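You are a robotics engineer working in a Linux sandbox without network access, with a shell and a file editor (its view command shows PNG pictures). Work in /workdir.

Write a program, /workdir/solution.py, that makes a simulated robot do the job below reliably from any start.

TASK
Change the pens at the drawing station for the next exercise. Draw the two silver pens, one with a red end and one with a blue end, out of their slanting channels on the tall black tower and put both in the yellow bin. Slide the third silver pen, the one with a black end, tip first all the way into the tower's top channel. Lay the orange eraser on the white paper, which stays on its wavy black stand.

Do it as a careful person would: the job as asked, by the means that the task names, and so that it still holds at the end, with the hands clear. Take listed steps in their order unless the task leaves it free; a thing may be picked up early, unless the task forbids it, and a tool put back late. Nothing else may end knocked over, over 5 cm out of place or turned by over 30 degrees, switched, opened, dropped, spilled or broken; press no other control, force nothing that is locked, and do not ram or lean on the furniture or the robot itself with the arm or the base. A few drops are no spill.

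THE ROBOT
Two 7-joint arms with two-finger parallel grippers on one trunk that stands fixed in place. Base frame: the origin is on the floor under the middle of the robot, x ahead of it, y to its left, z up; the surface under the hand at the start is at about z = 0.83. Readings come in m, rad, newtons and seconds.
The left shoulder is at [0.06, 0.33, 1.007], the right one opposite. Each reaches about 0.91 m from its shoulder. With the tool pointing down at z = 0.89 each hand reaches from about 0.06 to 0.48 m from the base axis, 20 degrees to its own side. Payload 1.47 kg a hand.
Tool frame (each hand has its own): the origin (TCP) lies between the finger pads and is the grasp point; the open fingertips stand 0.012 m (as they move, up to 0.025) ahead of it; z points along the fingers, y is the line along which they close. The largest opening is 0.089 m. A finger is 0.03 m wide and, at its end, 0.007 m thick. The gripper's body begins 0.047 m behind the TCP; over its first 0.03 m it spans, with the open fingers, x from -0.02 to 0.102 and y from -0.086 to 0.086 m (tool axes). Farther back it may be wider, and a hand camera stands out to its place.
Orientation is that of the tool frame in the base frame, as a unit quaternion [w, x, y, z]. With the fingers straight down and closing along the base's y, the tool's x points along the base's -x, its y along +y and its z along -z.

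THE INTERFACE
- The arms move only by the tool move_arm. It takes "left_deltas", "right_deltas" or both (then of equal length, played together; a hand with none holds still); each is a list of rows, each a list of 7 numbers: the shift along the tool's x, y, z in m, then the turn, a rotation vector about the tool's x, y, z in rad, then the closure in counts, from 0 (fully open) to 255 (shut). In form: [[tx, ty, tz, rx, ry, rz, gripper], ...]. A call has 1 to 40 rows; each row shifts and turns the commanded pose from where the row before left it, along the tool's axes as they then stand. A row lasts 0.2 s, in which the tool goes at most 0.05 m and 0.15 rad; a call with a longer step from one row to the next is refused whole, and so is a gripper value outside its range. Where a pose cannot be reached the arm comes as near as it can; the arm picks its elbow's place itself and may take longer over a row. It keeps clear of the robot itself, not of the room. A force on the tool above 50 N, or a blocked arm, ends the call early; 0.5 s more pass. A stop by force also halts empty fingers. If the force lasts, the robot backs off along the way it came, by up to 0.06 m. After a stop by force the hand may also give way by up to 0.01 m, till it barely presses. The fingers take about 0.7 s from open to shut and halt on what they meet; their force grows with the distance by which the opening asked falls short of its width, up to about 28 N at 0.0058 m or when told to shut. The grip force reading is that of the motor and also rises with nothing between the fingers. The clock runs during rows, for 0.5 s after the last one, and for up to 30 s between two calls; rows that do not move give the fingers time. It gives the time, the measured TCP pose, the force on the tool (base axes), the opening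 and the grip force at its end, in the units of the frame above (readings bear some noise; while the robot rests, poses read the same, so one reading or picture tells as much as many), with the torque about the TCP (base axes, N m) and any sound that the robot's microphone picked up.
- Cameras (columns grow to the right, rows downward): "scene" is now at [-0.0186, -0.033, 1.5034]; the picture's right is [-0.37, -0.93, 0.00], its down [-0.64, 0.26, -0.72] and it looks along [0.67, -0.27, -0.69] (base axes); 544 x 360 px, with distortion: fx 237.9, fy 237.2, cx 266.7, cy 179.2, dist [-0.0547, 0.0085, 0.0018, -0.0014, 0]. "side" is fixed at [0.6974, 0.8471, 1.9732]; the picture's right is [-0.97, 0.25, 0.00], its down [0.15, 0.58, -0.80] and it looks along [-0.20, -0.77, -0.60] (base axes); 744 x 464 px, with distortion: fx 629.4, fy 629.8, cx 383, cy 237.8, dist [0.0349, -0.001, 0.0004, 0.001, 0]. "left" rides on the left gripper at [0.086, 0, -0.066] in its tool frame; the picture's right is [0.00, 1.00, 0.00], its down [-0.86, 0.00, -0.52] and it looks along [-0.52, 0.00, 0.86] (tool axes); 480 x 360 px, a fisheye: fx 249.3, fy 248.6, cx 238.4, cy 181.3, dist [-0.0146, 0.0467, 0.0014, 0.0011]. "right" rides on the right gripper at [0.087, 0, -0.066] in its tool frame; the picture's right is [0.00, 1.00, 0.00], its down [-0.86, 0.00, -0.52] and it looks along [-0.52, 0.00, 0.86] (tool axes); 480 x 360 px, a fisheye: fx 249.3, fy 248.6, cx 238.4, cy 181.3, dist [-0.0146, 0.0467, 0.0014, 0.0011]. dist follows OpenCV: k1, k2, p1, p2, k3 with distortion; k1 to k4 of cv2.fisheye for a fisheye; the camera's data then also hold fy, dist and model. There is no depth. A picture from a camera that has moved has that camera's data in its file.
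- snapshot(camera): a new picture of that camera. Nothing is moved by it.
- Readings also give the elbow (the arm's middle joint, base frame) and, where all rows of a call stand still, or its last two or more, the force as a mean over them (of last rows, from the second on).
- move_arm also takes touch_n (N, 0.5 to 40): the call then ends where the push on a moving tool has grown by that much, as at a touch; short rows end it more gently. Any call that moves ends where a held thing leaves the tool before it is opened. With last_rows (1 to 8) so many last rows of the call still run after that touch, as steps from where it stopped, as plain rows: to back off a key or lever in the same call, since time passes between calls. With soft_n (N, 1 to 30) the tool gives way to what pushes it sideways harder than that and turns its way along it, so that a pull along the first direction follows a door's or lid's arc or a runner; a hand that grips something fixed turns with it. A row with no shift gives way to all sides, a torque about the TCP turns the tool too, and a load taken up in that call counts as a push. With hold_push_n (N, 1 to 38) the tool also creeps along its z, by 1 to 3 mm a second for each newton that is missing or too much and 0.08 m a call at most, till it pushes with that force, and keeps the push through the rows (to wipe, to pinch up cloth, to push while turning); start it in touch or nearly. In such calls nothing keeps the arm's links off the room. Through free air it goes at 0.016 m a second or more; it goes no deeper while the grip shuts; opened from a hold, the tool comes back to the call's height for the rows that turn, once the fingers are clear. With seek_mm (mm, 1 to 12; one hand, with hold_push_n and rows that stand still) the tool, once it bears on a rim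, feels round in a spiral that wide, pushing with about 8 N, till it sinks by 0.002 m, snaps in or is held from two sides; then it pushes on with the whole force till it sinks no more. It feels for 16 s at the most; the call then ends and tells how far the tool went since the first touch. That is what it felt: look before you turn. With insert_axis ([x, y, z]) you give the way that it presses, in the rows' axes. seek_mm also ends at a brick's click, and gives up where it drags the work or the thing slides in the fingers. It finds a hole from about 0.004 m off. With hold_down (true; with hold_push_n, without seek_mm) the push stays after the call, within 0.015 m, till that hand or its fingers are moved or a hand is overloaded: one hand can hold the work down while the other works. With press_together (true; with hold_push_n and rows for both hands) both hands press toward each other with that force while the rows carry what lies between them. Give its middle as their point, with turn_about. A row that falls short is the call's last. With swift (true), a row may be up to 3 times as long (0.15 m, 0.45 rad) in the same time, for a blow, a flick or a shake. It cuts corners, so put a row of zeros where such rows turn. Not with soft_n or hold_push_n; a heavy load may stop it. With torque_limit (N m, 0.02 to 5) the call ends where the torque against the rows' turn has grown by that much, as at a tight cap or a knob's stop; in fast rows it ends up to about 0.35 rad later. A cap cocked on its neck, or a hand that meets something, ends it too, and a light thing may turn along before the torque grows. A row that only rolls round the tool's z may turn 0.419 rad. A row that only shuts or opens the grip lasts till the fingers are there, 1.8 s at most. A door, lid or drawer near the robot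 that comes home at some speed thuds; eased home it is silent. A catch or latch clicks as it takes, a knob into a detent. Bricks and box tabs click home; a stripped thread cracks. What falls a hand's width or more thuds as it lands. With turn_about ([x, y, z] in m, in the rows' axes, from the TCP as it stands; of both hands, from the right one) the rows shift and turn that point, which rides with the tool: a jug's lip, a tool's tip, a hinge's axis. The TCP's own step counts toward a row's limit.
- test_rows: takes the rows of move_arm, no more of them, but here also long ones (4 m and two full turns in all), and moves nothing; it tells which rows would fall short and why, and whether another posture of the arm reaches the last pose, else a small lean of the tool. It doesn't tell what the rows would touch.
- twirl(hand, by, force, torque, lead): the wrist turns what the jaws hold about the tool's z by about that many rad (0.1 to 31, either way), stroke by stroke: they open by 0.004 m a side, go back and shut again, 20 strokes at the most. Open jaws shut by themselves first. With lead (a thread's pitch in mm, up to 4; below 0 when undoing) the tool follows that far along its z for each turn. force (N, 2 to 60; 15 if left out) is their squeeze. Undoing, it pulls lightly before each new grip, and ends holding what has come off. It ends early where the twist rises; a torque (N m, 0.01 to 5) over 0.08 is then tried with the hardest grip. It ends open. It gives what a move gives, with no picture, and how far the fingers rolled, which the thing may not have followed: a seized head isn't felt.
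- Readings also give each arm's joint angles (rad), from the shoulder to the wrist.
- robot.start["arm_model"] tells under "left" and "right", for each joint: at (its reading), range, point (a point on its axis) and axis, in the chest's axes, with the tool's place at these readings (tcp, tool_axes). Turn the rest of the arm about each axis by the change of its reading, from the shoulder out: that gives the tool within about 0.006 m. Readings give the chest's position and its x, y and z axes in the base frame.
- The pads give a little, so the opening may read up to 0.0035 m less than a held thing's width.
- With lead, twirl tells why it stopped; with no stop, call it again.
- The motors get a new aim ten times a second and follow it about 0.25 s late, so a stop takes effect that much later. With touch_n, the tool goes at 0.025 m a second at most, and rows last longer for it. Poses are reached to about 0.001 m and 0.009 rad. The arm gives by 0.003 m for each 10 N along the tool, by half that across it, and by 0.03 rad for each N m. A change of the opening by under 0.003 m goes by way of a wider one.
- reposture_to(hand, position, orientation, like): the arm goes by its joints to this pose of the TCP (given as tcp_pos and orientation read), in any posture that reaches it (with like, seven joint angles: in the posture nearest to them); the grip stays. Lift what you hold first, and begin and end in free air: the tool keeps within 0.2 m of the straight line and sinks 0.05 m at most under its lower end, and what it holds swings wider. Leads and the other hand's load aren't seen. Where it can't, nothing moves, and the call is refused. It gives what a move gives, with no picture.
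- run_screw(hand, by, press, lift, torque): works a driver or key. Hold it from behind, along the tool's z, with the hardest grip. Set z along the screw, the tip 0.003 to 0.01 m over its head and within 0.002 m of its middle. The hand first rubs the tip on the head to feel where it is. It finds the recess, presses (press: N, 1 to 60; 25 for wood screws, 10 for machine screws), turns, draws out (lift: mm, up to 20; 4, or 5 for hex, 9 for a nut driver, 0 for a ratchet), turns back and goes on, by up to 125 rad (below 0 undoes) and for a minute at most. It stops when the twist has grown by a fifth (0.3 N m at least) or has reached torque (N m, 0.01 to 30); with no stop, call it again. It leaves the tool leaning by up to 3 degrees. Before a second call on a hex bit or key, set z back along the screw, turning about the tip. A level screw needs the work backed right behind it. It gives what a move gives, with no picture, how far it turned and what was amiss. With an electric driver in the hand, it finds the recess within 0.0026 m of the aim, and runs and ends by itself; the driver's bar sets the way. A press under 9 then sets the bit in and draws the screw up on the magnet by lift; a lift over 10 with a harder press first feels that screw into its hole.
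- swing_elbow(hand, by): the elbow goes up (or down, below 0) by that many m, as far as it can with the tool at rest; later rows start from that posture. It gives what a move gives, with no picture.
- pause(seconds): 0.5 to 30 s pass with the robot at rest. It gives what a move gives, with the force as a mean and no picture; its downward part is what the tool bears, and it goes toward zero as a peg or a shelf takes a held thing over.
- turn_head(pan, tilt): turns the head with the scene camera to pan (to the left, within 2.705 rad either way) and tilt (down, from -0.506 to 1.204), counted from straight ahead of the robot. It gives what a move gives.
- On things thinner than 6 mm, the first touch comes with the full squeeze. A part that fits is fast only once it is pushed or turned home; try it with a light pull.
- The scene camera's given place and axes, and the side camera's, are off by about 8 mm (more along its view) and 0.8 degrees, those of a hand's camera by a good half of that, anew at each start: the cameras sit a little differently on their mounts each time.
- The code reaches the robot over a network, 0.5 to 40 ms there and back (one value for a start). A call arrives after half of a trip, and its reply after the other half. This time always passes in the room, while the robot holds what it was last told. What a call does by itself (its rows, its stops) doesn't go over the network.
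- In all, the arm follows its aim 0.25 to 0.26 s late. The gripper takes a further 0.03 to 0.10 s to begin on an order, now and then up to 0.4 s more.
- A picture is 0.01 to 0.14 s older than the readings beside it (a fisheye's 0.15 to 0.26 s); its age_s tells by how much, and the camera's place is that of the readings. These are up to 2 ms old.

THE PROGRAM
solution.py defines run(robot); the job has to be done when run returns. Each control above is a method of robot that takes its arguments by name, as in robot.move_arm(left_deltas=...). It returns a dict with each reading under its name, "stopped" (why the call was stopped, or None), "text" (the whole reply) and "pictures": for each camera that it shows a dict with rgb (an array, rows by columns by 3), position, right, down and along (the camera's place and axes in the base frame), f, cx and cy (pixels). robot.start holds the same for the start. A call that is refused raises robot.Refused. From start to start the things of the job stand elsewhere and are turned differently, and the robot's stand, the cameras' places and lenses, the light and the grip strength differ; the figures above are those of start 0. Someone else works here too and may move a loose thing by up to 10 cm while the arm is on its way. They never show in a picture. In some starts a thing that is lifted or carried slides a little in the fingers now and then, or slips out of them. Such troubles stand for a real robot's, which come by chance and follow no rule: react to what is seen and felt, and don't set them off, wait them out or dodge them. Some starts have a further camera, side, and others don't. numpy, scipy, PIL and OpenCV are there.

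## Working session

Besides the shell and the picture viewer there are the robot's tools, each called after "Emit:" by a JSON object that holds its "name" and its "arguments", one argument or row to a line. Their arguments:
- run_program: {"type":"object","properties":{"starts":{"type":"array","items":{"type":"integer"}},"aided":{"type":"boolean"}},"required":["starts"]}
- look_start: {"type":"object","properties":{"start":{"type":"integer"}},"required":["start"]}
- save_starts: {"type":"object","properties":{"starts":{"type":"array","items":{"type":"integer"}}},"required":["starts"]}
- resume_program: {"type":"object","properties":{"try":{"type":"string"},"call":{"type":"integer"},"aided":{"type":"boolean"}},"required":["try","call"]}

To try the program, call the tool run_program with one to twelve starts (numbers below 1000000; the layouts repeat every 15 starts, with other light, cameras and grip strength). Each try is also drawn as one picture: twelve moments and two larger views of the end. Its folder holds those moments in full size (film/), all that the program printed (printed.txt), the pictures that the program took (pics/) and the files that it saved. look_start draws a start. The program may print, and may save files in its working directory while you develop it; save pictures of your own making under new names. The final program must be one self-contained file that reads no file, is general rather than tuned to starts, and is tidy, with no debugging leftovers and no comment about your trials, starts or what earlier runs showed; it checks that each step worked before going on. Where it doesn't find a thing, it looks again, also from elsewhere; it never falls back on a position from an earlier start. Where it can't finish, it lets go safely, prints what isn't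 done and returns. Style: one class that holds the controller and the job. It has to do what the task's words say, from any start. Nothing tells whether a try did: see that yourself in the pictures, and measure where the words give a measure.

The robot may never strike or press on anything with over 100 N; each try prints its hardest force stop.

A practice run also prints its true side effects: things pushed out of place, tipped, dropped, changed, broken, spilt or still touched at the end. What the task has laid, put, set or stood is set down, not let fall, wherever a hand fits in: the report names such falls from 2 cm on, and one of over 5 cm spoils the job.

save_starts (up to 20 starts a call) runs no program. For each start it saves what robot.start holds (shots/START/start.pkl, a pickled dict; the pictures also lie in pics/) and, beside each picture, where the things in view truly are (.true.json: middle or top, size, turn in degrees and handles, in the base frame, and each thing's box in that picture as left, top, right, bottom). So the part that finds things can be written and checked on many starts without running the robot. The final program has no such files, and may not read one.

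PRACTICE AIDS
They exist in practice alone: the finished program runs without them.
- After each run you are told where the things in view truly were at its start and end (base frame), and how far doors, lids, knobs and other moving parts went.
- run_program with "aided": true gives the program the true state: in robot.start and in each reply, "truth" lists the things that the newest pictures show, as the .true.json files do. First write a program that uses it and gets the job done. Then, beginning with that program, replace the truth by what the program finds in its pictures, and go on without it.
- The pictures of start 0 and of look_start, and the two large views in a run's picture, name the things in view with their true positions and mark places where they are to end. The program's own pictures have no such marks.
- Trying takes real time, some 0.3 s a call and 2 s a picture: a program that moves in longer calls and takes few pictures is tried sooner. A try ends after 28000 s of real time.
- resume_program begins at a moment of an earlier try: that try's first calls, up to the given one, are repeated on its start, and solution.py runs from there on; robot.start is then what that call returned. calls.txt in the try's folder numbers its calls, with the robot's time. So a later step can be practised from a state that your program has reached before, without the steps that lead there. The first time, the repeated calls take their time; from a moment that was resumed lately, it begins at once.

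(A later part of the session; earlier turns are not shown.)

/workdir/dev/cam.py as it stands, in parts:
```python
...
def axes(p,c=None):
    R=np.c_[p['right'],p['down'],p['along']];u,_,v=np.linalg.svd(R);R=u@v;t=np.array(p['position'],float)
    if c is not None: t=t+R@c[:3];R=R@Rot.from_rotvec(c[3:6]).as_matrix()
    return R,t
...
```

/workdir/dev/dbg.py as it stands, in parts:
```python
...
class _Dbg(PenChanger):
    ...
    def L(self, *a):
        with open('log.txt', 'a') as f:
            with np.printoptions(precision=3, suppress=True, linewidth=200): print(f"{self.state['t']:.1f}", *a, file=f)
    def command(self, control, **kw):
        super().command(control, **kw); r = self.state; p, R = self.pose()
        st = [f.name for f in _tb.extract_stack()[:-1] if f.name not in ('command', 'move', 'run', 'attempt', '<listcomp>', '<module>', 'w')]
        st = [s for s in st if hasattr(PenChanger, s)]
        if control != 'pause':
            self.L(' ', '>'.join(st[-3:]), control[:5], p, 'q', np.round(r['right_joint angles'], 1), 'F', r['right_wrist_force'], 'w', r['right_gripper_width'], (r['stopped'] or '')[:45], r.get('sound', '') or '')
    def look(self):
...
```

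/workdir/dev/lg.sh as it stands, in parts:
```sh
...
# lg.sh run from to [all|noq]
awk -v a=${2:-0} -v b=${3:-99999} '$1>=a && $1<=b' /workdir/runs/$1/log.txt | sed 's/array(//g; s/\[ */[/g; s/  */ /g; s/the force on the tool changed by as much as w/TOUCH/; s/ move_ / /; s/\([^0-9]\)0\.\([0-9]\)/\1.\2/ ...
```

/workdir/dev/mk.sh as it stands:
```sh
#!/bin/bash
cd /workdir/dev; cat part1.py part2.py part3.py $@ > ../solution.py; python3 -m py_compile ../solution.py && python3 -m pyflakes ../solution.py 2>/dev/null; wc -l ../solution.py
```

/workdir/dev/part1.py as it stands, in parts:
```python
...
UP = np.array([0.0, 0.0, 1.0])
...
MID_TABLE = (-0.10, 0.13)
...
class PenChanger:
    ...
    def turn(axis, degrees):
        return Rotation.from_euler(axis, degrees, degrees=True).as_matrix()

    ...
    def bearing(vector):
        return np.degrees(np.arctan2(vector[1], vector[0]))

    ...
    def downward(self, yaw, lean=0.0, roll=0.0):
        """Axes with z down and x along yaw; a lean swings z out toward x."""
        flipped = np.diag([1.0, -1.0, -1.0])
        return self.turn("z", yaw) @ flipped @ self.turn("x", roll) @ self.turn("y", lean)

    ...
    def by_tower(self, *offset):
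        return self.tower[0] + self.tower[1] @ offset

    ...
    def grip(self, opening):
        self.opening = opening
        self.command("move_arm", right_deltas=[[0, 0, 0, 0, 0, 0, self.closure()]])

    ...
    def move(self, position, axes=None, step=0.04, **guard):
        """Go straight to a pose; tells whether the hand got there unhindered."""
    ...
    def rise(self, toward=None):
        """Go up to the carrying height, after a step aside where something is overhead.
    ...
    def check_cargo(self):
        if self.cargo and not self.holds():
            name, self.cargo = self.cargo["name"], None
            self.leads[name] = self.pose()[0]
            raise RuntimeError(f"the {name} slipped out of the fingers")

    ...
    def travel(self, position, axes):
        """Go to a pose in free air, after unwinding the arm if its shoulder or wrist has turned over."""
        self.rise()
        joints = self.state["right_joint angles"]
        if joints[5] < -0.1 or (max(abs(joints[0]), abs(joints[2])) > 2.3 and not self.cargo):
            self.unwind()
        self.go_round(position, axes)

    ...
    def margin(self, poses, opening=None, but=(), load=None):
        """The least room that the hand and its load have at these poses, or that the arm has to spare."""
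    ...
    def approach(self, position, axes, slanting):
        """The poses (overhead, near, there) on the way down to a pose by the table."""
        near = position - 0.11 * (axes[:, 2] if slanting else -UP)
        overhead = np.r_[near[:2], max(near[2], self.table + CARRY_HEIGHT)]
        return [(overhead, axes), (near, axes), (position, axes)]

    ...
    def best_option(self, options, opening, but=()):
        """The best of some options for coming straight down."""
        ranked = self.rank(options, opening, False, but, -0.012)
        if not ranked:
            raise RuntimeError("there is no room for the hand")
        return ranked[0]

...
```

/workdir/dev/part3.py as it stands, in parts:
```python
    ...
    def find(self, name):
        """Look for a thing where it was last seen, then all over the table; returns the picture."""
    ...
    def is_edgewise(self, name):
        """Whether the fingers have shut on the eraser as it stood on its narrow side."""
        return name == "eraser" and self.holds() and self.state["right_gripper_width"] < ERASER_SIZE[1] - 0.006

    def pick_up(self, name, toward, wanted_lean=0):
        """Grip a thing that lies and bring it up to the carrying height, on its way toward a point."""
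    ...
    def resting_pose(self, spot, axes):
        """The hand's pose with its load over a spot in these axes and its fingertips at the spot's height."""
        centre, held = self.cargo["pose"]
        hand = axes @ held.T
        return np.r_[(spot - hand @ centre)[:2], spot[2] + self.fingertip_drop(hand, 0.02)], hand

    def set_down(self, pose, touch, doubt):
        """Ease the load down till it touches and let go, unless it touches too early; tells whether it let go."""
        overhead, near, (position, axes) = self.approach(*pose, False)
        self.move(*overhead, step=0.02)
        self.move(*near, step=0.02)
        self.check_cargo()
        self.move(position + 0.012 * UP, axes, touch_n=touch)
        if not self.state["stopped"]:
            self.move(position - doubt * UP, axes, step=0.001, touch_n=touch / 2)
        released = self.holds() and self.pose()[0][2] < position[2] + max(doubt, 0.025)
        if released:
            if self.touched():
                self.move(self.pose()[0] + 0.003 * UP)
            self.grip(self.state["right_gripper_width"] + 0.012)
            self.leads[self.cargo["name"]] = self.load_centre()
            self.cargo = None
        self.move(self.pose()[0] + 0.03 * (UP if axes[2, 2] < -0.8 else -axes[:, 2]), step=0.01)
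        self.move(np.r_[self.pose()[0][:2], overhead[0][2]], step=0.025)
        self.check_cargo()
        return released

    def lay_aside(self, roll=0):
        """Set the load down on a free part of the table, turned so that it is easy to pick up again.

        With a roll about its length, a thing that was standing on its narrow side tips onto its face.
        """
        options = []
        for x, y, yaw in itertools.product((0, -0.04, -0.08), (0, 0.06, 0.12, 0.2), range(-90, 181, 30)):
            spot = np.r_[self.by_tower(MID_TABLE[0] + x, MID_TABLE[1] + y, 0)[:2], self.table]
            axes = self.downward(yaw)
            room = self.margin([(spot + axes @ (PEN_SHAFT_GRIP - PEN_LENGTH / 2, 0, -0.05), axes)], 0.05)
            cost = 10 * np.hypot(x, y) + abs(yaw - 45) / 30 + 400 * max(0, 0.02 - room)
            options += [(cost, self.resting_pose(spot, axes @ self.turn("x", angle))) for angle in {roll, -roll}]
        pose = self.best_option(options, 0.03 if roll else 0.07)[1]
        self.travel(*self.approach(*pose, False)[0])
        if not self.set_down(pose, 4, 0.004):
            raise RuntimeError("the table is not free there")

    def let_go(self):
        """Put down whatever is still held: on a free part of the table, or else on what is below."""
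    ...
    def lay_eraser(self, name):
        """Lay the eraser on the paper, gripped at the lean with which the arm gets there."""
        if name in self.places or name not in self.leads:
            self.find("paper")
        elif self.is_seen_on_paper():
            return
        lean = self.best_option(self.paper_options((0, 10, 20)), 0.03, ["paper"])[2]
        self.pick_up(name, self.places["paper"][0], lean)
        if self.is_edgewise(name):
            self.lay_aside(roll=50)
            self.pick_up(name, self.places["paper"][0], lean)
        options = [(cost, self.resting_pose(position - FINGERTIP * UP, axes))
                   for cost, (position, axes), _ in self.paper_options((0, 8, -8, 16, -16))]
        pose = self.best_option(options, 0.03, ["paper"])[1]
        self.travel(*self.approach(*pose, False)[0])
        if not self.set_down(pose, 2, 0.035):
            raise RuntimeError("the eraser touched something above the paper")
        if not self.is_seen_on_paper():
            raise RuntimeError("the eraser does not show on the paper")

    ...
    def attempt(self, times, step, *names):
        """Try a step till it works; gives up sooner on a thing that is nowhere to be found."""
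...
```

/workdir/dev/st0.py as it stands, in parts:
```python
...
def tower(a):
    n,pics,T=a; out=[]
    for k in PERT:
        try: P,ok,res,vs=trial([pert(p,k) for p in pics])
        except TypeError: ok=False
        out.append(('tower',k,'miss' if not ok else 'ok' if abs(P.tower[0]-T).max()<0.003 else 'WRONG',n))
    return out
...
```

```bash
cd /workdir/dev; cat > edge2.py <<'E'


def run(robot):
    P = _Dbg(robot); P.attempt(3, P.find_tower); P.attempt(3, P.survey); rng = np.random.default_rng(2); edges = 0
    def see(tag):
        P.look(); t = P.now.get('eraser'); p, R = P.pose()
        P.L('RET SEE', tag, t and (t['tilt'], ((np.array(t['centre']) - p) @ R * 1000).round(), t['centre'][2]), p[2], P.state['right_gripper_width'])
    for k in range(18):
        try:
            P.pick_up('eraser', P.by_tower(*MID_TABLE, 0))
            if P.is_edgewise('eraser'):
                roll, lift, flat = [(50, .003, 0), (50, 0, 1), (62, 0, 1), (62, .003, 0)][(edges + int(P.tower[0][0] > .58) * 2) % 4]; edges += 1
                spot = np.r_[P.by_tower(-0.13, 0.17, 0)[:2], P.table]
                pose = P.best_option([(0, P.resting_pose(spot, P.downward(y) @ P.turn('x', a))) for y in range(-90, 181, 30) for a in (roll, -roll)], 0.03)[1]
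                o, n, (p, ax) = P.approach(*pose, False); P.travel(*o); P.move(*n, step=0.02); P.check_cargo()
                P.move(p + 0.016 * UP, ax, touch_n=4); see(f'above {roll} {lift} {flat}')
                P.move(p - 0.004 * UP, ax, step=0.001, touch_n=2); see('touch')
                if lift: P.move(P.pose()[0] + lift * UP)
                P.cargo = None; P.grip(P.state['right_gripper_width'] + 0.012); see('open')
                d = -ax[:, 2] * ((1, 1, 0.1) if flat else 1)
                for _ in range(3): P.move(P.pose()[0] + 0.01 * d, step=0.01); see('back')
                P.leads['eraser'] = spot; P.find('eraser'); P.L('RET TOPPLED', P.now['eraser']['tilt'])
                if edges >= 4: break
                continue
            pos = np.r_[P.by_tower(-0.14, 0.19, 0)[:2], P.table + rng.uniform(0.055, 0.08)]
            ax = P.downward(P.bearing(P.pose()[1][:, 0]), 0, 0)
            P.travel(pos + 0.17 * UP, ax)
            for roll in (rng.uniform(38, 52), -rng.uniform(38, 52), 0):
                ax2 = ax @ P.turn('x', roll)
                if P.margin([(pos, ax2), (pos + .17 * UP, ax2)], 0.05) > 0.002: break
            P.move(pos + 0.17 * UP, ax2); P.move(pos, ax2, touch_n=8); P.cargo = None; P.grip(0.05); P.command('pause', seconds=1)
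            P.leads['eraser'] = pos; P.find('eraser'); P.L('RET DROP', k, round(roll), P.now['eraser']['tilt'])
        except (RuntimeError, robot.Refused) as e:
            P.L('FAIL', e, P.now.get('eraser', {}).get('tilt')); P.let_go()
    P.rise()
E
./mk.sh dbg.py edge2.py
```

```text
1484 ../solution.py
```

Emit:
{"name": "run_program", "arguments": {
  "starts": [154,135],
  "aided": true
}}

```text
start 154: the program ran to its end; ended at 805 s after 540 calls; force stops 0; side effects: none; picture: runs/040_start154/film.png
truly, at the start (base frame, m): red plotting pen middle [0.675, -0.465, 1.187], turned -29.0 degrees; parts bin middle [0.416, -0.498, 0.892], turned 104.0 degrees; blue plotting pen middle [0.677, -0.462, 1.129], turned 35.0 degrees; black plotting pen middle [0.4, -0.212, 0.839], turned 90.0 degrees; top pen channel top [0.741, -0.463, 1.162], turned 0.0 degrees; eraser middle [0.317, -0.104, 0.836], turned 115.0 degrees; white paper middle [0.663, -0.11, 0.969]; aluminium cube middle [0.439, 0.289, 0.85], turned 89.0 degrees; aluminium cube middle [0.439, 0.247, 0.85], turned 91.0 degrees; aluminium cube middle [0.481, 0.289, 0.85], turned 89.0 degrees; aluminium cube middle [0.439, 0.205, 0.85], turned 90.0 degrees; aluminium cube middle [0.481, 0.247, 0.85], turned 91.0 degrees; aluminium cube middle [0.481, 0.205, 0.85], turned 89.0 degrees; aluminium cube middle [0.523, 0.289, 0.85], turned 91.0 degrees; silver cube tray middle [0.481, 0.247, 0.835], turned 90.0 degrees; aluminium cube middle [0.523, 0.247, 0.85], turned 90.0 degrees
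truly, at the end (base frame, m): red plotting pen middle [0.675, -0.465, 1.187], turned -29.0 degrees; parts bin middle [0.416, -0.498, 0.892], turned 104.0 degrees; blue plotting pen middle [0.677, -0.462, 1.129], turned 35.0 degrees; black plotting pen middle [0.4, -0.212, 0.839], turned 90.0 degrees; top pen channel top [0.741, -0.463, 1.162], turned 0.0 degrees; eraser middle [0.464, -0.281, 0.836], turned 120.0 degrees; white paper middle [0.663, -0.11, 0.969]; aluminium cube middle [0.636, -0.502, 0.971], turned 90.0 degrees; aluminium cube middle [0.439, 0.289, 0.85], turned 89.0 degrees; aluminium cube middle [0.439, 0.247, 0.85], turned 91.0 degrees; aluminium cube middle [0.481, 0.289, 0.85], turned 89.0 degrees; aluminium cube middle [0.439, 0.205, 0.85], turned 90.0 degrees; aluminium cube middle [0.481, 0.247, 0.85], turned 91.0 degrees; aluminium cube middle [0.481, 0.205, 0.85], turned 89.0 degrees; aluminium cube middle [0.523, 0.289, 0.85], turned 91.0 degrees; silver cube tray middle [0.481, 0.247, 0.835], turned 90.0 degrees
truly, parts that move: reference pin slides from 0 (shut) to 35 (open) mm: 0 at the start, 0 to 0 on the way, 0 at the end

start 135: the program ran to its end; ended at 874 s after 582 calls; force stops 0; side effects: eraser was dropped, not set down; eraser was let fall 5 cm into its place; picture: runs/040_start135/film.png
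truly, at the start (base frame, m): red plotting pen middle [0.625, -0.365, 1.187], turned -29.0 degrees; parts bin middle [0.296, -0.487, 0.892], turned 87.0 degrees; blue plotting pen middle [0.627, -0.362, 1.129], turned 35.0 degrees; black plotting pen middle [0.35, -0.112, 0.839], turned 90.0 degrees; top pen channel top [0.691, -0.363, 1.162], turned 0.0 degrees; eraser middle [0.279, 0.008, 0.836], turned 97.0 degrees; white paper middle [0.613, -0.01, 0.969]; aluminium cube middle [0.389, 0.347, 0.85], turned 91.0 degrees; aluminium cube middle [0.389, 0.305, 0.85], turned 90.0 degrees; aluminium cube middle [0.389, 0.389, 0.85], turned 89.0 degrees; aluminium cube middle [0.431, 0.347, 0.85], turned 91.0 degrees; aluminium cube middle [0.431, 0.305, 0.85], turned 89.0 degrees; aluminium cube middle [0.431, 0.389, 0.85], turned 89.0 degrees; aluminium cube middle [0.473, 0.347, 0.85], turned 90.0 degrees; aluminium cube middle [0.473, 0.305, 0.85], turned 89.0 degrees; silver cube tray middle [0.431, 0.347, 0.835], turned 90.0 degrees
truly, at the end (base frame, m): red plotting pen middle [0.625, -0.365, 1.187], turned -29.0 degrees; parts bin middle [0.296, -0.487, 0.892], turned 87.0 degrees; blue plotting pen middle [0.627, -0.362, 1.129], turned 35.0 degrees; black plotting pen middle [0.348, -0.113, 0.839], turned 88.0 degrees; top pen channel top [0.691, -0.363, 1.162], turned 0.0 degrees; eraser middle [0.467, -0.222, 0.836], turned -120.0 degrees; white paper middle [0.613, -0.01, 0.969]; aluminium cube middle [0.389, 0.347, 0.85], turned 91.0 degrees; aluminium cube middle [0.389, 0.305, 0.85], turned 90.0 degrees; aluminium cube middle [0.389, 0.389, 0.85], turned 89.0 degrees; aluminium cube middle [0.431, 0.347, 0.85], turned 91.0 degrees; aluminium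 cube middle [0.431, 0.305, 0.85], turned 89.0 degrees; aluminium cube middle [0.431, 0.389, 0.85], turned 89.0 degrees; aluminium cube middle [0.473, 0.347, 0.85], turned 90.0 degrees; aluminium cube middle [0.473, 0.305, 0.85], turned 89.0 degrees; silver cube tray middle [0.431, 0.347, 0.835], turned 90.0 degrees
truly, parts that move: reference pin slides from 0 (shut) to 35 (open) mm: 0 at the start, 0 to 0 on the way, 0 at the end
```

```bash
cd /workdir/dev; for s in 154 135; do echo == $s; grep -E "RET SEE|RET TOPP" ../runs/040_start$s/log.txt | sed 's/array(//g; s/RET //; s/  */ /g' | cut -c1-90 | head -30; done
```

```text
== 154
159.2 SEE above 62 0 1 (152, [-9., 1., 24.]), 0.861) 0.8732 0.0117
163.6 SEE touch (152, [-9., -0., 24.]), 0.85) 0.8613 0.0117
165.6 SEE open (0, [-10., 5., 50.]), 0.836) 0.8644 0.0219
167.4 SEE back (0, [-10., 1., 59.]), 0.836) 0.8647 0.0219
169.2 SEE back (0, [-10., -3., 67.]), 0.836) 0.8649 0.0221
171.0 SEE back (0, [-10., -7., 75.]), 0.836) 0.865 0.0221
186.0 TOPPLED 0
391.9 SEE above 62 0.003 0 (152, [12., -0., 25.]), 0.86) 0.8717 0.0116
396.5 SEE touch (152, [12., -0., 25.]), 0.85) 0.8616 0.0116
399.2 SEE open (0, [13., 5., 54.]), 0.836) 0.8651 0.0228
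401.2 SEE back (0, [14., 3., 64.]), 0.836) 0.8689 0.0235
403.2 SEE back (0, [14., 3., 74.]), 0.836) 0.8737 0.0235
405.2 SEE back (0, [13., 4., 84.]), 0.836) 0.8784 0.0235
422.9 TOPPLED 0
493.3 SEE above 50 0.003 0 (140, [-10., 0., 26.]), 0.86) 0.8776 0.0115
499.0 SEE touch (140, [-10., 0., 26.]), 0.842) 0.8593 0.0115
501.7 SEE open (147, [-9., -5., 26.]), 0.841) 0.8621 0.0236
503.6 SEE back (140, [-10., -7., 35.]), 0.841) 0.8692 0.0236
505.5 SEE back (180, [-10., -14., 43.]), 0.836) 0.8752 0.0236
507.3 SEE back (180, [ -9., -14., 52.]), 0.836) 0.8808 0.0236
520.2 TOPPLED 180
775.9 SEE above 50 0 1 (140, [14., 0., 26.]), 0.857) 0.8738 0.0118
781.7 SEE touch (140, [14., 0., 26.]), 0.842) 0.8587 0.0118
783.7 SEE open (150, [15., -3., 27.]), 0.84) 0.8595 0.0231
785.5 SEE back (159, [13., -1., 31.]), 0.839) 0.8595 0.0231
787.3 SEE back (180, [14., 2., 41.]), 0.836) 0.8605 0.0231
789.1 SEE back (180, [14., 7., 47.]), 0.836) 0.8609 0.0235
804.6 TOPPLED 180
== 135
192.2 SEE above 50 0.003 0 (40, [14., -1., 26.]), 0.86) 0.8766 0.0119
197.9 SEE touch (40, [15., 1., 26.]), 0.841) 0.8585 0.0119
200.7 SEE open (32, [15., 4., 26.]), 0.841) 0.8609 0.0235
202.6 SEE back (42, [14., 6., 34.]), 0.842) 0.8685 0.0235
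204.4 SEE back (0, [15., 13., 44.]), 0.836) 0.8743 0.0235
206.3 SEE back (0, [16., 13., 55.]), 0.836) 0.8813 0.0235
218.4 TOPPLED 0
575.9 SEE above 50 0 1 (40, [-6., 0., 27.]), 0.859) 0.8761 0.0117
581.3 SEE touch (40, [-5., -0., 26.]), 0.842) 0.8587 0.0117
583.9 SEE open (31, [-6., 3., 25.]), 0.841) 0.8596 0.0234
585.7 SEE back (24, [-5., 0., 30.]), 0.84) 0.8593 0.0236
587.5 SEE back (0, [-4., -2., 40.]), 0.836) 0.86 0.0229
589.4 SEE back (0, [-5., -6., 46.]), 0.836) 0.8608 0.0229
602.5 TOPPLED 0
```

```bash
cd /workdir/dev; python3 - <<'E'
import re
def sub(f,a,b):
    s=open(f).read(); assert s.count(a)==1,(f,a,s.count(a)); open(f,'w').write(s.replace(a,b))
sub('part3.py','(UP if axes[2, 2] < -0.8 else -axes[:, 2])','away')
sub('part3.py','def set_down(self, pose, touch, doubt):','def set_down(self, pose, touch, doubt, away=UP):')
sub('part3.py','''        if not self.set_down(pose, 4, 0.004):
''','''        if not self.set_down(pose, 4, 0.004, -pose[1][:, 2] * (1, 1, 0.1) if roll else UP):
''')
sub('part3.py','''        self.pick_up(name, self.places["paper"][0], lean)
        if self.is_edgewise(name):
            self.lay_aside(roll=50)
            self.pick_up(name, self.places["paper"][0], lean)
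''','''        for tries_left in (2, 1, 0):
            self.pick_up(name, self.places["paper"][0], lean)
            if not (tries_left and self.is_edgewise(name)):
                break
            self.lay_aside(roll=50)
''')
s=open('edge2.py').read()
i=s.index("            P.pick_up('eraser'"); j=s.index("            pos = np.r_")
s=s[:i]+"""            if P.now.get('eraser', {}).get('tilt', 0) in range(60, 120):
                P.lay_eraser('eraser'); P.look(); P.L('RET LAID', P.now['eraser']['tilt']); break
            P.pick_up('eraser', P.by_tower(*MID_TABLE, 0))
"""+s[j:]
open('edge3.py','w').write(s)
E
./mk.sh dbg.py edge3.py
```

```text
1473 ../solution.py
```

Emit:
{"name": "run_program", "arguments": {
  "starts": [154,135,141],
  "aided": true
}}

```text
start 154: the program ran to its end; ended at 202 s after 117 calls; force stops 0; side effects: none; picture: runs/041_start154/film.png
truly, at the start (base frame, m): red plotting pen middle [0.675, -0.465, 1.187], turned -29.0 degrees; parts bin middle [0.416, -0.498, 0.892], turned 104.0 degrees; blue plotting pen middle [0.677, -0.462, 1.129], turned 35.0 degrees; black plotting pen middle [0.4, -0.212, 0.839], turned 90.0 degrees; top pen channel top [0.741, -0.463, 1.162], turned 0.0 degrees; eraser middle [0.317, -0.104, 0.836], turned 115.0 degrees; white paper middle [0.663, -0.11, 0.969]; aluminium cube middle [0.439, 0.289, 0.85], turned 89.0 degrees; aluminium cube middle [0.439, 0.247, 0.85], turned 91.0 degrees; aluminium cube middle [0.481, 0.289, 0.85], turned 89.0 degrees; aluminium cube middle [0.439, 0.205, 0.85], turned 90.0 degrees; aluminium cube middle [0.481, 0.247, 0.85], turned 91.0 degrees; aluminium cube middle [0.481, 0.205, 0.85], turned 89.0 degrees; aluminium cube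 middle [0.523, 0.289, 0.85], turned 91.0 degrees; silver cube tray middle [0.481, 0.247, 0.835], turned 90.0 degrees; aluminium cube middle [0.523, 0.247, 0.85], turned 90.0 degrees
truly, at the end (base frame, m): red plotting pen middle [0.675, -0.465, 1.187], turned -29.0 degrees; parts bin middle [0.416, -0.498, 0.892], turned 104.0 degrees; blue plotting pen middle [0.677, -0.462, 1.129], turned 35.0 degrees; black plotting pen middle [0.391, -0.21, 0.839], turned 93.0 degrees; top pen channel top [0.741, -0.463, 1.162], turned 0.0 degrees; eraser middle [0.648, -0.124, 0.97], turned -10.0 degrees; white paper middle [0.663, -0.108, 0.968]; reference pin middle [0.714, -0.265, 1.459], slid to 0.0 (shut 0.0, open 0.035); aluminium cube middle [0.439, 0.289, 0.85], turned 89.0 degrees; aluminium cube middle [0.439, 0.247, 0.85], turned 91.0 degrees; aluminium cube middle [0.481, 0.289, 0.85], turned 89.0 degrees; aluminium cube middle [0.439, 0.205, 0.85], turned 90.0 degrees; aluminium cube middle [0.481, 0.247, 0.85], turned 91.0 degrees; aluminium cube middle [0.481, 0.205, 0.85], turned 89.0 degrees; aluminium cube middle [0.523, 0.289, 0.85], turned 91.0 degrees; silver cube tray middle [0.481, 0.247, 0.835], turned 90.0 degrees
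truly, parts that move: reference pin slides from 0 (shut) to 35 (open) mm: 0 at the start, 0 to 0 on the way, 0 at the end

start 135: the program ran to its end; ended at 273 s after 188 calls; force stops 0; side effects: none; picture: runs/041_start135/film.png
truly, at the start (base frame, m): red plotting pen middle [0.625, -0.365, 1.187], turned -29.0 degrees; parts bin middle [0.296, -0.487, 0.892], turned 87.0 degrees; blue plotting pen middle [0.627, -0.362, 1.129], turned 35.0 degrees; black plotting pen middle [0.35, -0.112, 0.839], turned 90.0 degrees; top pen channel top [0.691, -0.363, 1.162], turned 0.0 degrees; eraser middle [0.279, 0.008, 0.836], turned 97.0 degrees; white paper middle [0.613, -0.01, 0.969]; aluminium cube middle [0.389, 0.347, 0.85], turned 91.0 degrees; aluminium cube middle [0.389, 0.305, 0.85], turned 90.0 degrees; aluminium cube middle [0.389, 0.389, 0.85], turned 89.0 degrees; aluminium cube middle [0.431, 0.347, 0.85], turned 91.0 degrees; aluminium cube middle [0.431, 0.305, 0.85], turned 89.0 degrees; aluminium cube middle [0.431, 0.389, 0.85], turned 89.0 degrees; aluminium cube middle [0.473, 0.347, 0.85], turned 90.0 degrees; aluminium cube middle [0.473, 0.305, 0.85], turned 89.0 degrees; silver cube tray middle [0.431, 0.347, 0.835], turned 90.0 degrees
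truly, at the end (base frame, m): red plotting pen middle [0.625, -0.365, 1.187], turned -29.0 degrees; parts bin middle [0.296, -0.487, 0.892], turned 87.0 degrees; blue plotting pen middle [0.627, -0.362, 1.129], turned 35.0 degrees; black plotting pen middle [0.35, -0.112, 0.839], turned 90.0 degrees; top pen channel top [0.691, -0.363, 1.162], turned 0.0 degrees; eraser middle [0.596, -0.026, 0.97], turned 29.0 degrees; white paper middle [0.612, -0.01, 0.969]; reference pin middle [0.664, -0.165, 1.459], slid to 0.0 (shut 0.0, open 0.035); aluminium cube middle [0.389, 0.347, 0.85], turned 91.0 degrees; aluminium cube middle [0.389, 0.305, 0.85], turned 90.0 degrees; aluminium cube middle [0.389, 0.389, 0.85], turned 89.0 degrees; aluminium cube middle [0.431, 0.347, 0.85], turned 91.0 degrees; aluminium cube middle [0.431, 0.305, 0.85], turned 89.0 degrees; aluminium cube middle [0.431, 0.389, 0.85], turned 89.0 degrees; aluminium cube middle [0.473, 0.347, 0.85], turned 90.0 degrees; aluminium cube middle [0.473, 0.305, 0.85], turned 89.0 degrees
truly, parts that move: reference pin slides from 0 (shut) to 35 (open) mm: 0 at the start, 0 to 0 on the way, 0 at the end

start 141: the program ran to its end; ended at 232 s after 140 calls; force stops 0; side effects: none; picture: runs/041_start141/film.png
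truly, at the start (base frame, m): red plotting pen middle [0.725, -0.465, 1.187], turned -29.0 degrees; parts bin middle [0.447, -0.514, 0.892], turned 98.0 degrees; blue plotting pen middle [0.727, -0.462, 1.129], turned 35.0 degrees; black plotting pen middle [0.45, -0.212, 0.839], turned 90.0 degrees; top pen channel top [0.791, -0.463, 1.162], turned 0.0 degrees; eraser middle [0.385, -0.088, 0.836], turned 41.0 degrees; white paper middle [0.713, -0.11, 0.969]; aluminium cube middle [0.489, 0.289, 0.85], turned 89.0 degrees; aluminium cube middle [0.489, 0.247, 0.85], turned 91.0 degrees; aluminium cube middle [0.489, 0.205, 0.85], turned 90.0 degrees; aluminium cube middle [0.531, 0.289, 0.85], turned 89.0 degrees; aluminium cube middle [0.531, 0.247, 0.85], turned 91.0 degrees; aluminium cube middle [0.531, 0.205, 0.85], turned 89.0 degrees
truly, at the end (base frame, m): red plotting pen middle [0.725, -0.465, 1.187], turned -29.0 degrees; parts bin middle [0.447, -0.514, 0.892], turned 98.0 degrees; blue plotting pen middle [0.727, -0.462, 1.129], turned 35.0 degrees; black plotting pen middle [0.45, -0.212, 0.839], turned 90.0 degrees; top pen channel top [0.791, -0.463, 1.162], turned 0.0 degrees; eraser middle [0.696, -0.123, 0.97], turned 17.0 degrees; white paper middle [0.712, -0.109, 0.969]; reference pin middle [0.764, -0.265, 1.459], slid to 0.0 (shut 0.0, open 0.035); aluminium cube middle [0.489, 0.289, 0.85], turned 89.0 degrees; aluminium cube middle [0.489, 0.247, 0.85], turned 91.0 degrees; aluminium cube middle [0.489, 0.205, 0.85], turned 90.0 degrees; aluminium cube middle [0.531, 0.289, 0.85], turned 89.0 degrees; aluminium cube middle [0.531, 0.247, 0.85], turned 91.0 degrees; aluminium cube middle [0.531, 0.205, 0.85], turned 89.0 degrees
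truly, parts that move: reference pin slides from 0 (shut) to 35 (open) mm: 0 at the start, 0 to 0 on the way, 0 at the end
```

```bash
cd /workdir/dev; for s in 154 135 141; do echo == $s; grep -E "RET DROP|FAIL|RET drag|RET lay_|RET LAID" ../runs/041_start$s/log.txt | cut -c1-90 | tr '\n' '|' | cut -c1-600; echo; done; ./mk.sh dbg.py; awk 'length>120' part?.py
```

```text
== 154
88.5 RET DROP 0 -49 90|135.4 RET lay_aside None |201.3 RET lay_eraser None |202.4 RET LAID 173|

== 135
88.0 FAIL the fingers did not get the eraser as planned 0|133.6 RET DROP 1 -49 0|178.4 RET DROP 2 -48 90|224.2 RET lay_aside None |271.6 RET lay_eraser None |272.9 RET LAID 8|

== 141
84.8 RET DROP 0 -49 0|130.1 RET DROP 1 -48 90|179.3 RET lay_aside None |230.5 RET lay_eraser None |231.7 RET LAID 173|

1450 ../solution.py
```

Emit:
{"name": "run_program", "arguments": {
  "starts": [150,151,154,155,156,157,158,159],
  "aided": true
}}

```text
start 150: the program ran to its end; ended at 292 s after 172 calls; force stops 0; side effects: none; picture: runs/042_start150/film.png
truly, at the start (base frame, m): red plotting pen middle [0.625, -0.365, 1.187], turned -29.0 degrees; parts bin middle [0.296, -0.487, 0.892], turned 87.0 degrees; blue plotting pen middle [0.627, -0.362, 1.129], turned 35.0 degrees; black plotting pen middle [0.35, -0.112, 0.839], turned 90.0 degrees; top pen channel top [0.691, -0.363, 1.162], turned 0.0 degrees; eraser middle [0.279, 0.008, 0.836], turned 97.0 degrees; white paper middle [0.613, -0.01, 0.969]; aluminium cube middle [0.389, 0.347, 0.85], turned 91.0 degrees; aluminium cube middle [0.389, 0.305, 0.85], turned 90.0 degrees; aluminium cube middle [0.389, 0.389, 0.85], turned 89.0 degrees; aluminium cube middle [0.431, 0.347, 0.85], turned 91.0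 degrees; aluminium cube middle [0.431, 0.305, 0.85], turned 89.0 degrees; aluminium cube middle [0.431, 0.389, 0.85], turned 89.0 degrees; aluminium cube middle [0.473, 0.347, 0.85], turned 90.0 degrees; aluminium cube middle [0.473, 0.305, 0.85], turned 89.0 degrees; silver cube tray middle [0.431, 0.347, 0.835], turned 90.0 degrees
truly, at the end (base frame, m): red plotting pen middle [0.283, -0.513, 0.843], turned 88.0 degrees; parts bin middle [0.296, -0.487, 0.892], turned 87.0 degrees; blue plotting pen middle [0.285, -0.465, 0.843], turned 85.0 degrees; black plotting pen middle [0.627, -0.362, 1.187], turned 96.0 degrees; top pen channel top [0.691, -0.363, 1.162], turned 0.0 degrees; eraser middle [0.597, -0.027, 0.97], turned 29.0 degrees; white paper middle [0.613, -0.01, 0.969]; reference pin middle [0.664, -0.165, 1.459], slid to 0.0 (shut 0.0, open 0.035); aluminium cube middle [0.389, 0.347, 0.85], turned 91.0 degrees; aluminium cube middle [0.389, 0.305, 0.85], turned 90.0 degrees; aluminium cube middle [0.389, 0.389, 0.85], turned 89.0 degrees; aluminium cube middle [0.431, 0.347, 0.85], turned 91.0 degrees; aluminium cube middle [0.431, 0.305, 0.85], turned 89.0 degrees; aluminium cube middle [0.431, 0.389, 0.85], turned 89.0 degrees; aluminium cube middle [0.473, 0.347, 0.85], turned 90.0 degrees; aluminium cube middle [0.473, 0.305, 0.85], turned 89.0 degrees
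truly, parts that move: reference pin slides from 0 (shut) to 35 (open) mm: 0 at the start, 0 to 0 on the way, 0 at the end
Setback: the fingers did not get the black pen as planned
The job is done.

start 151: the program ran to its end; ended at 286 s after 164 calls; force stops 0; side effects: none; picture: runs/042_start151/film.png
truly, at the start (base frame, m): red plotting pen middle [0.675, -0.415, 1.187], turned -29.0 degrees; parts bin middle [0.378, -0.479, 0.892], turned 134.0 degrees; blue plotting pen middle [0.677, -0.412, 1.129], turned 35.0 degrees; black plotting pen middle [0.4, -0.162, 0.839], turned 90.0 degrees; top pen channel top [0.741, -0.413, 1.162], turned 0.0 degrees; eraser middle [0.312, -0.216, 0.836], turned -43.0 degrees; white paper middle [0.663, -0.06, 0.969]; aluminium cube middle [0.439, 0.339, 0.85], turned 89.0 degrees; aluminium cube middle [0.439, 0.297, 0.85], turned 91.0 degrees; aluminium cube middle [0.439, 0.255, 0.85], turned 90.0 degrees; aluminium cube middle [0.481, 0.339, 0.85], turned 89.0 degrees; aluminium cube middle [0.481, 0.297, 0.85], turned 91.0 degrees; aluminium cube middle [0.481, 0.255, 0.85], turned 89.0 degrees; silver cube tray middle [0.481, 0.297, 0.835], turned 90.0 degrees; aluminium cube middle [0.523, 0.339, 0.85], turned 91.0 degrees; aluminium cube middle [0.523, 0.297, 0.85], turned 90.0 degrees
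truly, at the end (base frame, m): red plotting pen middle [0.384, -0.507, 0.843], turned 136.0 degrees; parts bin middle [0.378, -0.479, 0.892], turned 134.0 degrees; blue plotting pen middle [0.352, -0.471, 0.843], turned 134.0 degrees; black plotting pen middle [0.678, -0.413, 1.186], turned 100.0 degrees; top pen channel top [0.741, -0.413, 1.162], turned 0.0 degrees; eraser middle [0.638, -0.067, 0.97], turned 83.0 degrees; white paper middle [0.663, -0.06, 0.969]; reference pin middle [0.714, -0.215, 1.459], slid to 0.0 (shut 0.0, open 0.035); aluminium cube middle [0.439, 0.339, 0.85], turned 89.0 degrees; aluminium cube middle [0.439, 0.297, 0.85], turned 91.0 degrees; aluminium cube middle [0.439, 0.255, 0.85], turned 90.0 degrees; aluminium cube middle [0.481, 0.339, 0.85], turned 89.0 degrees; aluminium cube middle [0.481, 0.297, 0.85], turned 91.0 degrees; aluminium cube middle [0.481, 0.255, 0.85], turned 89.0 degrees; silver cube tray middle [0.481, 0.297, 0.835], turned 90.0 degrees; aluminium cube middle [0.523, 0.339, 0.85], turned 91.0 degrees
truly, parts that move: reference pin slides from 0 (shut) to 35 (open) mm: 0 at the start, 0 to 0 on the way, 0 at the end
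Setback: the fingers did not get the black pen as planned
The job is done.

start 154: the program ran to its end; ended at 252 s after 142 calls; force stops 0; side effects: none; picture: runs/042_start154/film.png
truly, at the start (base frame, m): red plotting pen middle [0.675, -0.465, 1.187], turned -29.0 degrees; parts bin middle [0.416, -0.498, 0.892], turned 104.0 degrees; blue plotting pen middle [0.677, -0.462, 1.129], turned 35.0 degrees; black plotting pen middle [0.4, -0.212, 0.839], turned 90.0 degrees; top pen channel top [0.741, -0.463, 1.162], turned 0.0 degrees; eraser middle [0.317, -0.104, 0.836], turned 115.0 degrees; white paper middle [0.663, -0.11, 0.969]; aluminium cube middle [0.439, 0.289, 0.85], turned 89.0 degrees; aluminium cube middle [0.439, 0.247, 0.85], turned 91.0 degrees; aluminium cube middle [0.481, 0.289, 0.85], turned 89.0 degrees; aluminium cube middle [0.439, 0.205, 0.85], turned 90.0 degrees; aluminium cube middle [0.481, 0.247, 0.85], turned 91.0 degrees; aluminium cube middle [0.481, 0.205, 0.85], turned 89.0 degrees; aluminium cube middle [0.523, 0.289, 0.85], turned 91.0 degrees; silver cube tray middle [0.481, 0.247, 0.835], turned 90.0 degrees; aluminium cube middle [0.523, 0.247, 0.85], turned 90.0 degrees
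truly, at the end (base frame, m): red plotting pen middle [0.412, -0.522, 0.843], turned 103.0 degrees; parts bin middle [0.416, -0.498, 0.892], turned 104.0 degrees; blue plotting pen middle [0.399, -0.481, 0.843], turned 104.0 degrees; black plotting pen middle [0.677, -0.462, 1.187], turned 97.0 degrees; top pen channel top [0.741, -0.463, 1.162], turned 0.0 degrees; eraser middle [0.645, -0.12, 0.969], turned 19.0 degrees; white paper middle [0.663, -0.109, 0.969]; reference pin middle [0.714, -0.265, 1.459], slid to 0.0 (shut 0.0, open 0.035); aluminium cube middle [0.439, 0.289, 0.85], turned 89.0 degrees; aluminium cube middle [0.439, 0.247, 0.85], turned 91.0 degrees; aluminium cube middle [0.481, 0.289, 0.85], turned 89.0 degrees; aluminium cube middle [0.439, 0.205, 0.85], turned 90.0 degrees; aluminium cube middle [0.481, 0.247, 0.85], turned 91.0 degrees; aluminium cube middle [0.481, 0.205, 0.85], turned 89.0 degrees; aluminium cube middle [0.523, 0.289, 0.85], turned 91.0 degrees; silver cube tray middle [0.481, 0.247, 0.835], turned 90.0 degrees
truly, parts that move: reference pin slides from 0 (shut) to 35 (open) mm: 0 at the start, 0 to 0 on the way, 0 at the end
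The job is done.

start 155: the program ran to its end; ended at 342 s after 193 calls; force stops 0; side effects: none; picture: runs/042_start155/film.png
truly, at the start (base frame, m): red plotting pen middle [0.675, -0.515, 1.187], turned -29.0 degrees; parts bin middle [0.489, -0.614, 0.892], turned 88.0 degrees; blue plotting pen middle [0.677, -0.512, 1.129], turned 35.0 degrees; black plotting pen middle [0.4, -0.262, 0.839], turned 90.0 degrees; top pen channel top [0.741, -0.513, 1.162], turned 0.0 degrees; eraser middle [0.451, -0.343, 0.836], turned 121.0 degrees; white paper middle [0.663, -0.16, 0.969]; aluminium cube middle [0.439, 0.239, 0.85], turned 89.0 degrees; aluminium cube middle [0.439, 0.197, 0.85], turned 91.0 degrees; aluminium cube middle [0.481, 0.239, 0.85], turned 89.0 degrees; aluminium cube middle [0.481, 0.197, 0.85], turned 91.0 degrees; aluminium cube middle [0.439, 0.155, 0.85], turned 90.0 degrees; aluminium cube middle [0.523, 0.239, 0.85], turned 91.0 degrees; silver cube tray middle [0.481, 0.197, 0.835], turned 90.0 degrees; aluminium cube middle [0.481, 0.155, 0.85], turned 89.0 degrees; aluminium cube middle [0.523, 0.197, 0.85], turned 90.0 degrees
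truly, at the end (base frame, m): red plotting pen middle [0.475, -0.635, 0.843], turned 86.0 degrees; parts bin middle [0.489, -0.614, 0.892], turned 88.0 degrees; blue plotting pen middle [0.472, -0.594, 0.843], turned 87.0 degrees; black plotting pen middle [0.678, -0.514, 1.186], turned 64.0 degrees; top pen channel top [0.741, -0.513, 1.162], turned 0.0 degrees; eraser middle [0.644, -0.175, 0.97], turned -13.0 degrees; white paper middle [0.663, -0.16, 0.969]; reference pin middle [0.714, -0.315, 1.459], slid to 0.0 (shut 0.0, open 0.035); aluminium cube middle [0.439, 0.239, 0.85], turned 89.0 degrees; aluminium cube middle [0.439, 0.197, 0.85], turned 91.0 degrees; aluminium cube middle [0.481, 0.239, 0.85], turned 89.0 degrees; aluminium cube middle [0.481, 0.197, 0.85], turned 91.0 degrees; aluminium cube middle [0.439, 0.155, 0.85], turned 90.0 degrees; aluminium cube middle [0.523, 0.239, 0.85], turned 91.0 degrees; silver cube tray middle [0.481, 0.197, 0.835], turned 90.0 degrees; aluminium cube middle [0.481, 0.155, 0.85], turned 89.0 degrees
truly, parts that move: reference pin slides from 0 (shut) to 35 (open) mm: 0 at the start, 0 to 0 on the way, 0 at the end
Setback: the black pen slipped out of the fingers
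The job is done.

start 156: the program ran to its end; ended at 263 s after 141 calls; force stops 0; side effects: none; picture: runs/042_start156/film.png
truly, at the start (base frame, m): red plotting pen middle [0.725, -0.465, 1.187], turned -29.0 degrees; parts bin middle [0.447, -0.514, 0.892], turned 98.0 degrees; blue plotting pen middle [0.727, -0.462, 1.129], turned 35.0 degrees; black plotting pen middle [0.45, -0.212, 0.839], turned 90.0 degrees; top pen channel top [0.791, -0.463, 1.162], turned 0.0 degrees; eraser middle [0.385, -0.088, 0.836], turned 41.0 degrees; white paper middle [0.713, -0.11, 0.969]; aluminium cube middle [0.489, 0.289, 0.85], turned 89.0 degrees; aluminium cube middle [0.489, 0.247, 0.85], turned 91.0 degrees; aluminium cube middle [0.489, 0.205, 0.85], turned 90.0 degrees; aluminium cube middle [0.531, 0.289, 0.85], turned 89.0 degrees; aluminium cube middle [0.531, 0.247, 0.85], turned 91.0 degrees; aluminium cube middle [0.531, 0.205, 0.85], turned 89.0 degrees
truly, at the end (base frame, m): red plotting pen middle [0.438, -0.537, 0.843], turned 97.0 degrees; parts bin middle [0.447, -0.514, 0.892], turned 98.0 degrees; blue plotting pen middle [0.433, -0.492, 0.843], turned 98.0 degrees; black plotting pen middle [0.727, -0.462, 1.187], turned 97.0 degrees; top pen channel top [0.791, -0.463, 1.162], turned 0.0 degrees; eraser middle [0.695, -0.121, 0.969], turned 17.0 degrees; white paper middle [0.713, -0.108, 0.968]; reference pin middle [0.764, -0.265, 1.459], slid to 0.0 (shut 0.0, open 0.035); aluminium cube middle [0.489, 0.289, 0.85], turned 89.0 degrees; aluminium cube middle [0.489, 0.247, 0.85], turned 91.0 degrees; aluminium cube middle [0.489, 0.205, 0.85], turned 90.0 degrees; aluminium cube middle [0.531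, 0.289, 0.85], turned 89.0 degrees; aluminium cube middle [0.531, 0.247, 0.85], turned 91.0 degrees; aluminium cube middle [0.531, 0.205, 0.85], turned 89.0 degrees
truly, parts that move: reference pin slides from 0 (shut) to 35 (open) mm: 0 at the start, 0 to 0 on the way, 0 at the end
The job is done.

start 157: the program ran to its end; ended at 330 s after 197 calls; force stops 0; side effects: none; picture: runs/042_start157/film.png
truly, at the start (base frame, m): red plotting pen middle [0.725, -0.465, 1.187], turned -29.0 degrees; parts bin middle [0.422, -0.564, 0.892], turned 100.0 degrees; blue plotting pen middle [0.727, -0.462, 1.129], turned 35.0 degrees; black plotting pen middle [0.45, -0.212, 0.839], turned 90.0 degrees; top pen channel top [0.791, -0.463, 1.162], turned 0.0 degrees; eraser middle [0.371, -0.301, 0.836], turned -41.0 degrees; white paper middle [0.713, -0.11, 0.969]; aluminium cube middle [0.489, 0.289, 0.85], turned 89.0 degrees; aluminium cube middle [0.489, 0.247, 0.85], turned 91.0 degrees; aluminium cube middle [0.489, 0.205, 0.85], turned 90.0 degrees; aluminium cube middle [0.531, 0.289, 0.85], turned 89.0 degrees; aluminium cube middle [0.531, 0.247, 0.85], turned 91.0 degrees; aluminium cube middle [0.531, 0.205, 0.85], turned 89.0 degrees
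truly, at the end (base frame, m): red plotting pen middle [0.41, -0.587, 0.843], turned 99.0 degrees; parts bin middle [0.422, -0.564, 0.892], turned 100.0 degrees; blue plotting pen middle [0.404, -0.546, 0.843], turned 100.0 degrees; black plotting pen middle [0.727, -0.463, 1.187], turned 97.0 degrees; top pen channel top [0.791, -0.463, 1.162], turned 0.0 degrees; eraser middle [0.693, -0.115, 0.969], turned 48.0 degrees; white paper middle [0.713, -0.11, 0.969]; reference pin middle [0.764, -0.265, 1.459], slid to 0.0 (shut 0.0, open 0.035); aluminium cube middle [0.489, 0.289, 0.85], turned 89.0 degrees; aluminium cube middle [0.489, 0.247, 0.85], turned 91.0 degrees; aluminium cube middle [0.489, 0.205, 0.85], turned 90.0 degrees; aluminium cube middle [0.531, 0.289, 0.85], turned 89.0 degrees; aluminium cube middle [0.531, 0.247, 0.85], turned 91.0 degrees; aluminium cube middle [0.531, 0.205, 0.85], turned 89.0 degrees
truly, parts that move: reference pin slides from 0 (shut) to 35 (open) mm: 0 at the start, 0 to 0 on the way, 0 at the end
Setback: the fingers did not get the black pen as planned
Setback: the eraser slipped out of the fingers
The job is done.

start 158: the program ran to its end; ended at 271 s after 159 calls; force stops 0; side effects: none; picture: runs/042_start158/film.png
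truly, at the start (base frame, m): red plotting pen middle [0.675, -0.415, 1.187], turned -29.0 degrees; parts bin middle [0.432, -0.412, 0.892], turned 72.0 degrees; blue plotting pen middle [0.677, -0.412, 1.129], turned 35.0 degrees; black plotting pen middle [0.4, -0.162, 0.839], turned 90.0 degrees; top pen channel top [0.741, -0.413, 1.162], turned 0.0 degrees; eraser middle [0.482, -0.009, 0.836], turned -54.0 degrees; white paper middle [0.663, -0.06, 0.969]; aluminium cube middle [0.439, 0.339, 0.85], turned 89.0 degrees; aluminium cube middle [0.439, 0.297, 0.85], turned 91.0 degrees; aluminium cube middle [0.439, 0.255, 0.85], turned 90.0 degrees; aluminium cube middle [0.481, 0.339, 0.85], turned 89.0 degrees; aluminium cube middle [0.481, 0.297, 0.85], turned 91.0 degrees; aluminium cube middle [0.481, 0.255, 0.85], turned 89.0 degrees; silver cube tray middle [0.481, 0.297, 0.835], turned 90.0 degrees; aluminium cube middle [0.523, 0.339, 0.85], turned 91.0 degrees; aluminium cube middle [0.523, 0.297, 0.85], turned 90.0 degrees
truly, at the end (base frame, m): red plotting pen middle [0.413, -0.429, 0.843], turned 66.0 degrees; parts bin middle [0.432, -0.412, 0.892], turned 72.0 degrees; blue plotting pen middle [0.425, -0.392, 0.843], turned 71.0 degrees; black plotting pen middle [0.678, -0.413, 1.186], turned 103.0 degrees; top pen channel top [0.741, -0.413, 1.162], turned 0.0 degrees; eraser middle [0.641, -0.067, 0.97], turned 83.0 degrees; white paper middle [0.663, -0.06, 0.969]; reference pin middle [0.714, -0.215, 1.459], slid to 0.0 (shut 0.0, open 0.035); aluminium cube middle [0.439, 0.339, 0.85], turned 89.0 degrees; aluminium cube middle [0.439, 0.297, 0.85], turned 91.0 degrees; aluminium cube middle [0.439, 0.255, 0.85], turned 90.0 degrees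; aluminium cube middle [0.481, 0.339, 0.85], turned 89.0 degrees; aluminium cube middle [0.481, 0.297, 0.85], turned 91.0 degrees; aluminium cube middle [0.481, 0.255, 0.85], turned 89.0 degrees; silver cube tray middle [0.481, 0.297, 0.835], turned 90.0 degrees; aluminium cube middle [0.523, 0.339, 0.85], turned 91.0 degrees
truly, parts that move: reference pin slides from 0 (shut) to 35 (open) mm: 0 at the start, 0 to 0 on the way, 0 at the end
Setback: the fingers did not get the black pen as planned
The job is done.

start 159: the program ran to its end; ended at 234 s after 139 calls; force stops 0; side effects: none; picture: runs/042_start159/film.png
truly, at the start (base frame, m): red plotting pen middle [0.725, -0.365, 1.187], turned -29.0 degrees; parts bin middle [0.502, -0.361, 0.892], turned -161.0 degrees; blue plotting pen middle [0.727, -0.362, 1.129], turned 35.0 degrees; black plotting pen middle [0.45, -0.112, 0.839], turned 90.0 degrees; top pen channel top [0.791, -0.363, 1.162], turned 0.0 degrees; eraser middle [0.374, -0.001, 0.836], turned -50.0 degrees; white paper middle [0.713, -0.01, 0.969]; aluminium cube middle [0.489, 0.347, 0.85], turned 91.0 degrees; aluminium cube middle [0.489, 0.305, 0.85], turned 90.0 degrees; aluminium cube middle [0.489, 0.389, 0.85], turned 89.0 degrees; aluminium cube middle [0.531, 0.347, 0.85], turned 91.0 degrees; aluminium cube middle [0.531, 0.305, 0.85], turned 89.0 degrees; aluminium cube middle [0.531, 0.389, 0.85], turned 89.0 degrees; silver cube tray middle [0.531, 0.347, 0.835], turned 90.0 degrees
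truly, at the end (base frame, m): red plotting pen middle [0.531, -0.368, 0.843], turned -160.0 degrees; parts bin middle [0.502, -0.361, 0.892], turned -161.0 degrees; blue plotting pen middle [0.488, -0.379, 0.843], turned -160.0 degrees; black plotting pen middle [0.727, -0.365, 1.187], turned 85.0 degrees; top pen channel top [0.791, -0.363, 1.162], turned 0.0 degrees; eraser middle [0.678, -0.033, 0.971], turned -155.0 degrees; white paper middle [0.713, -0.009, 0.969]; reference pin middle [0.764, -0.165, 1.459], slid to 0.0 (shut 0.0, open 0.035); aluminium cube middle [0.489, 0.347, 0.85], turned 91.0 degrees; aluminium cube middle [0.489, 0.305, 0.85], turned 90.0 degrees; aluminium cube middle [0.489, 0.389, 0.85], turned 89.0 degrees; aluminium cube middle [0.531, 0.347, 0.85], turned 91.0 degrees; aluminium cube middle [0.531, 0.305, 0.85], turned 89.0 degrees; aluminium cube middle [0.531, 0.389, 0.85], turned 89.0 degrees; silver cube tray middle [0.531, 0.347, 0.835], turned 90.0 degrees
truly, parts that move: reference pin slides from 0 (shut) to 35 (open) mm: 0 at the start, 0 to 0 on the way, 0 at the end
The job is done.
```

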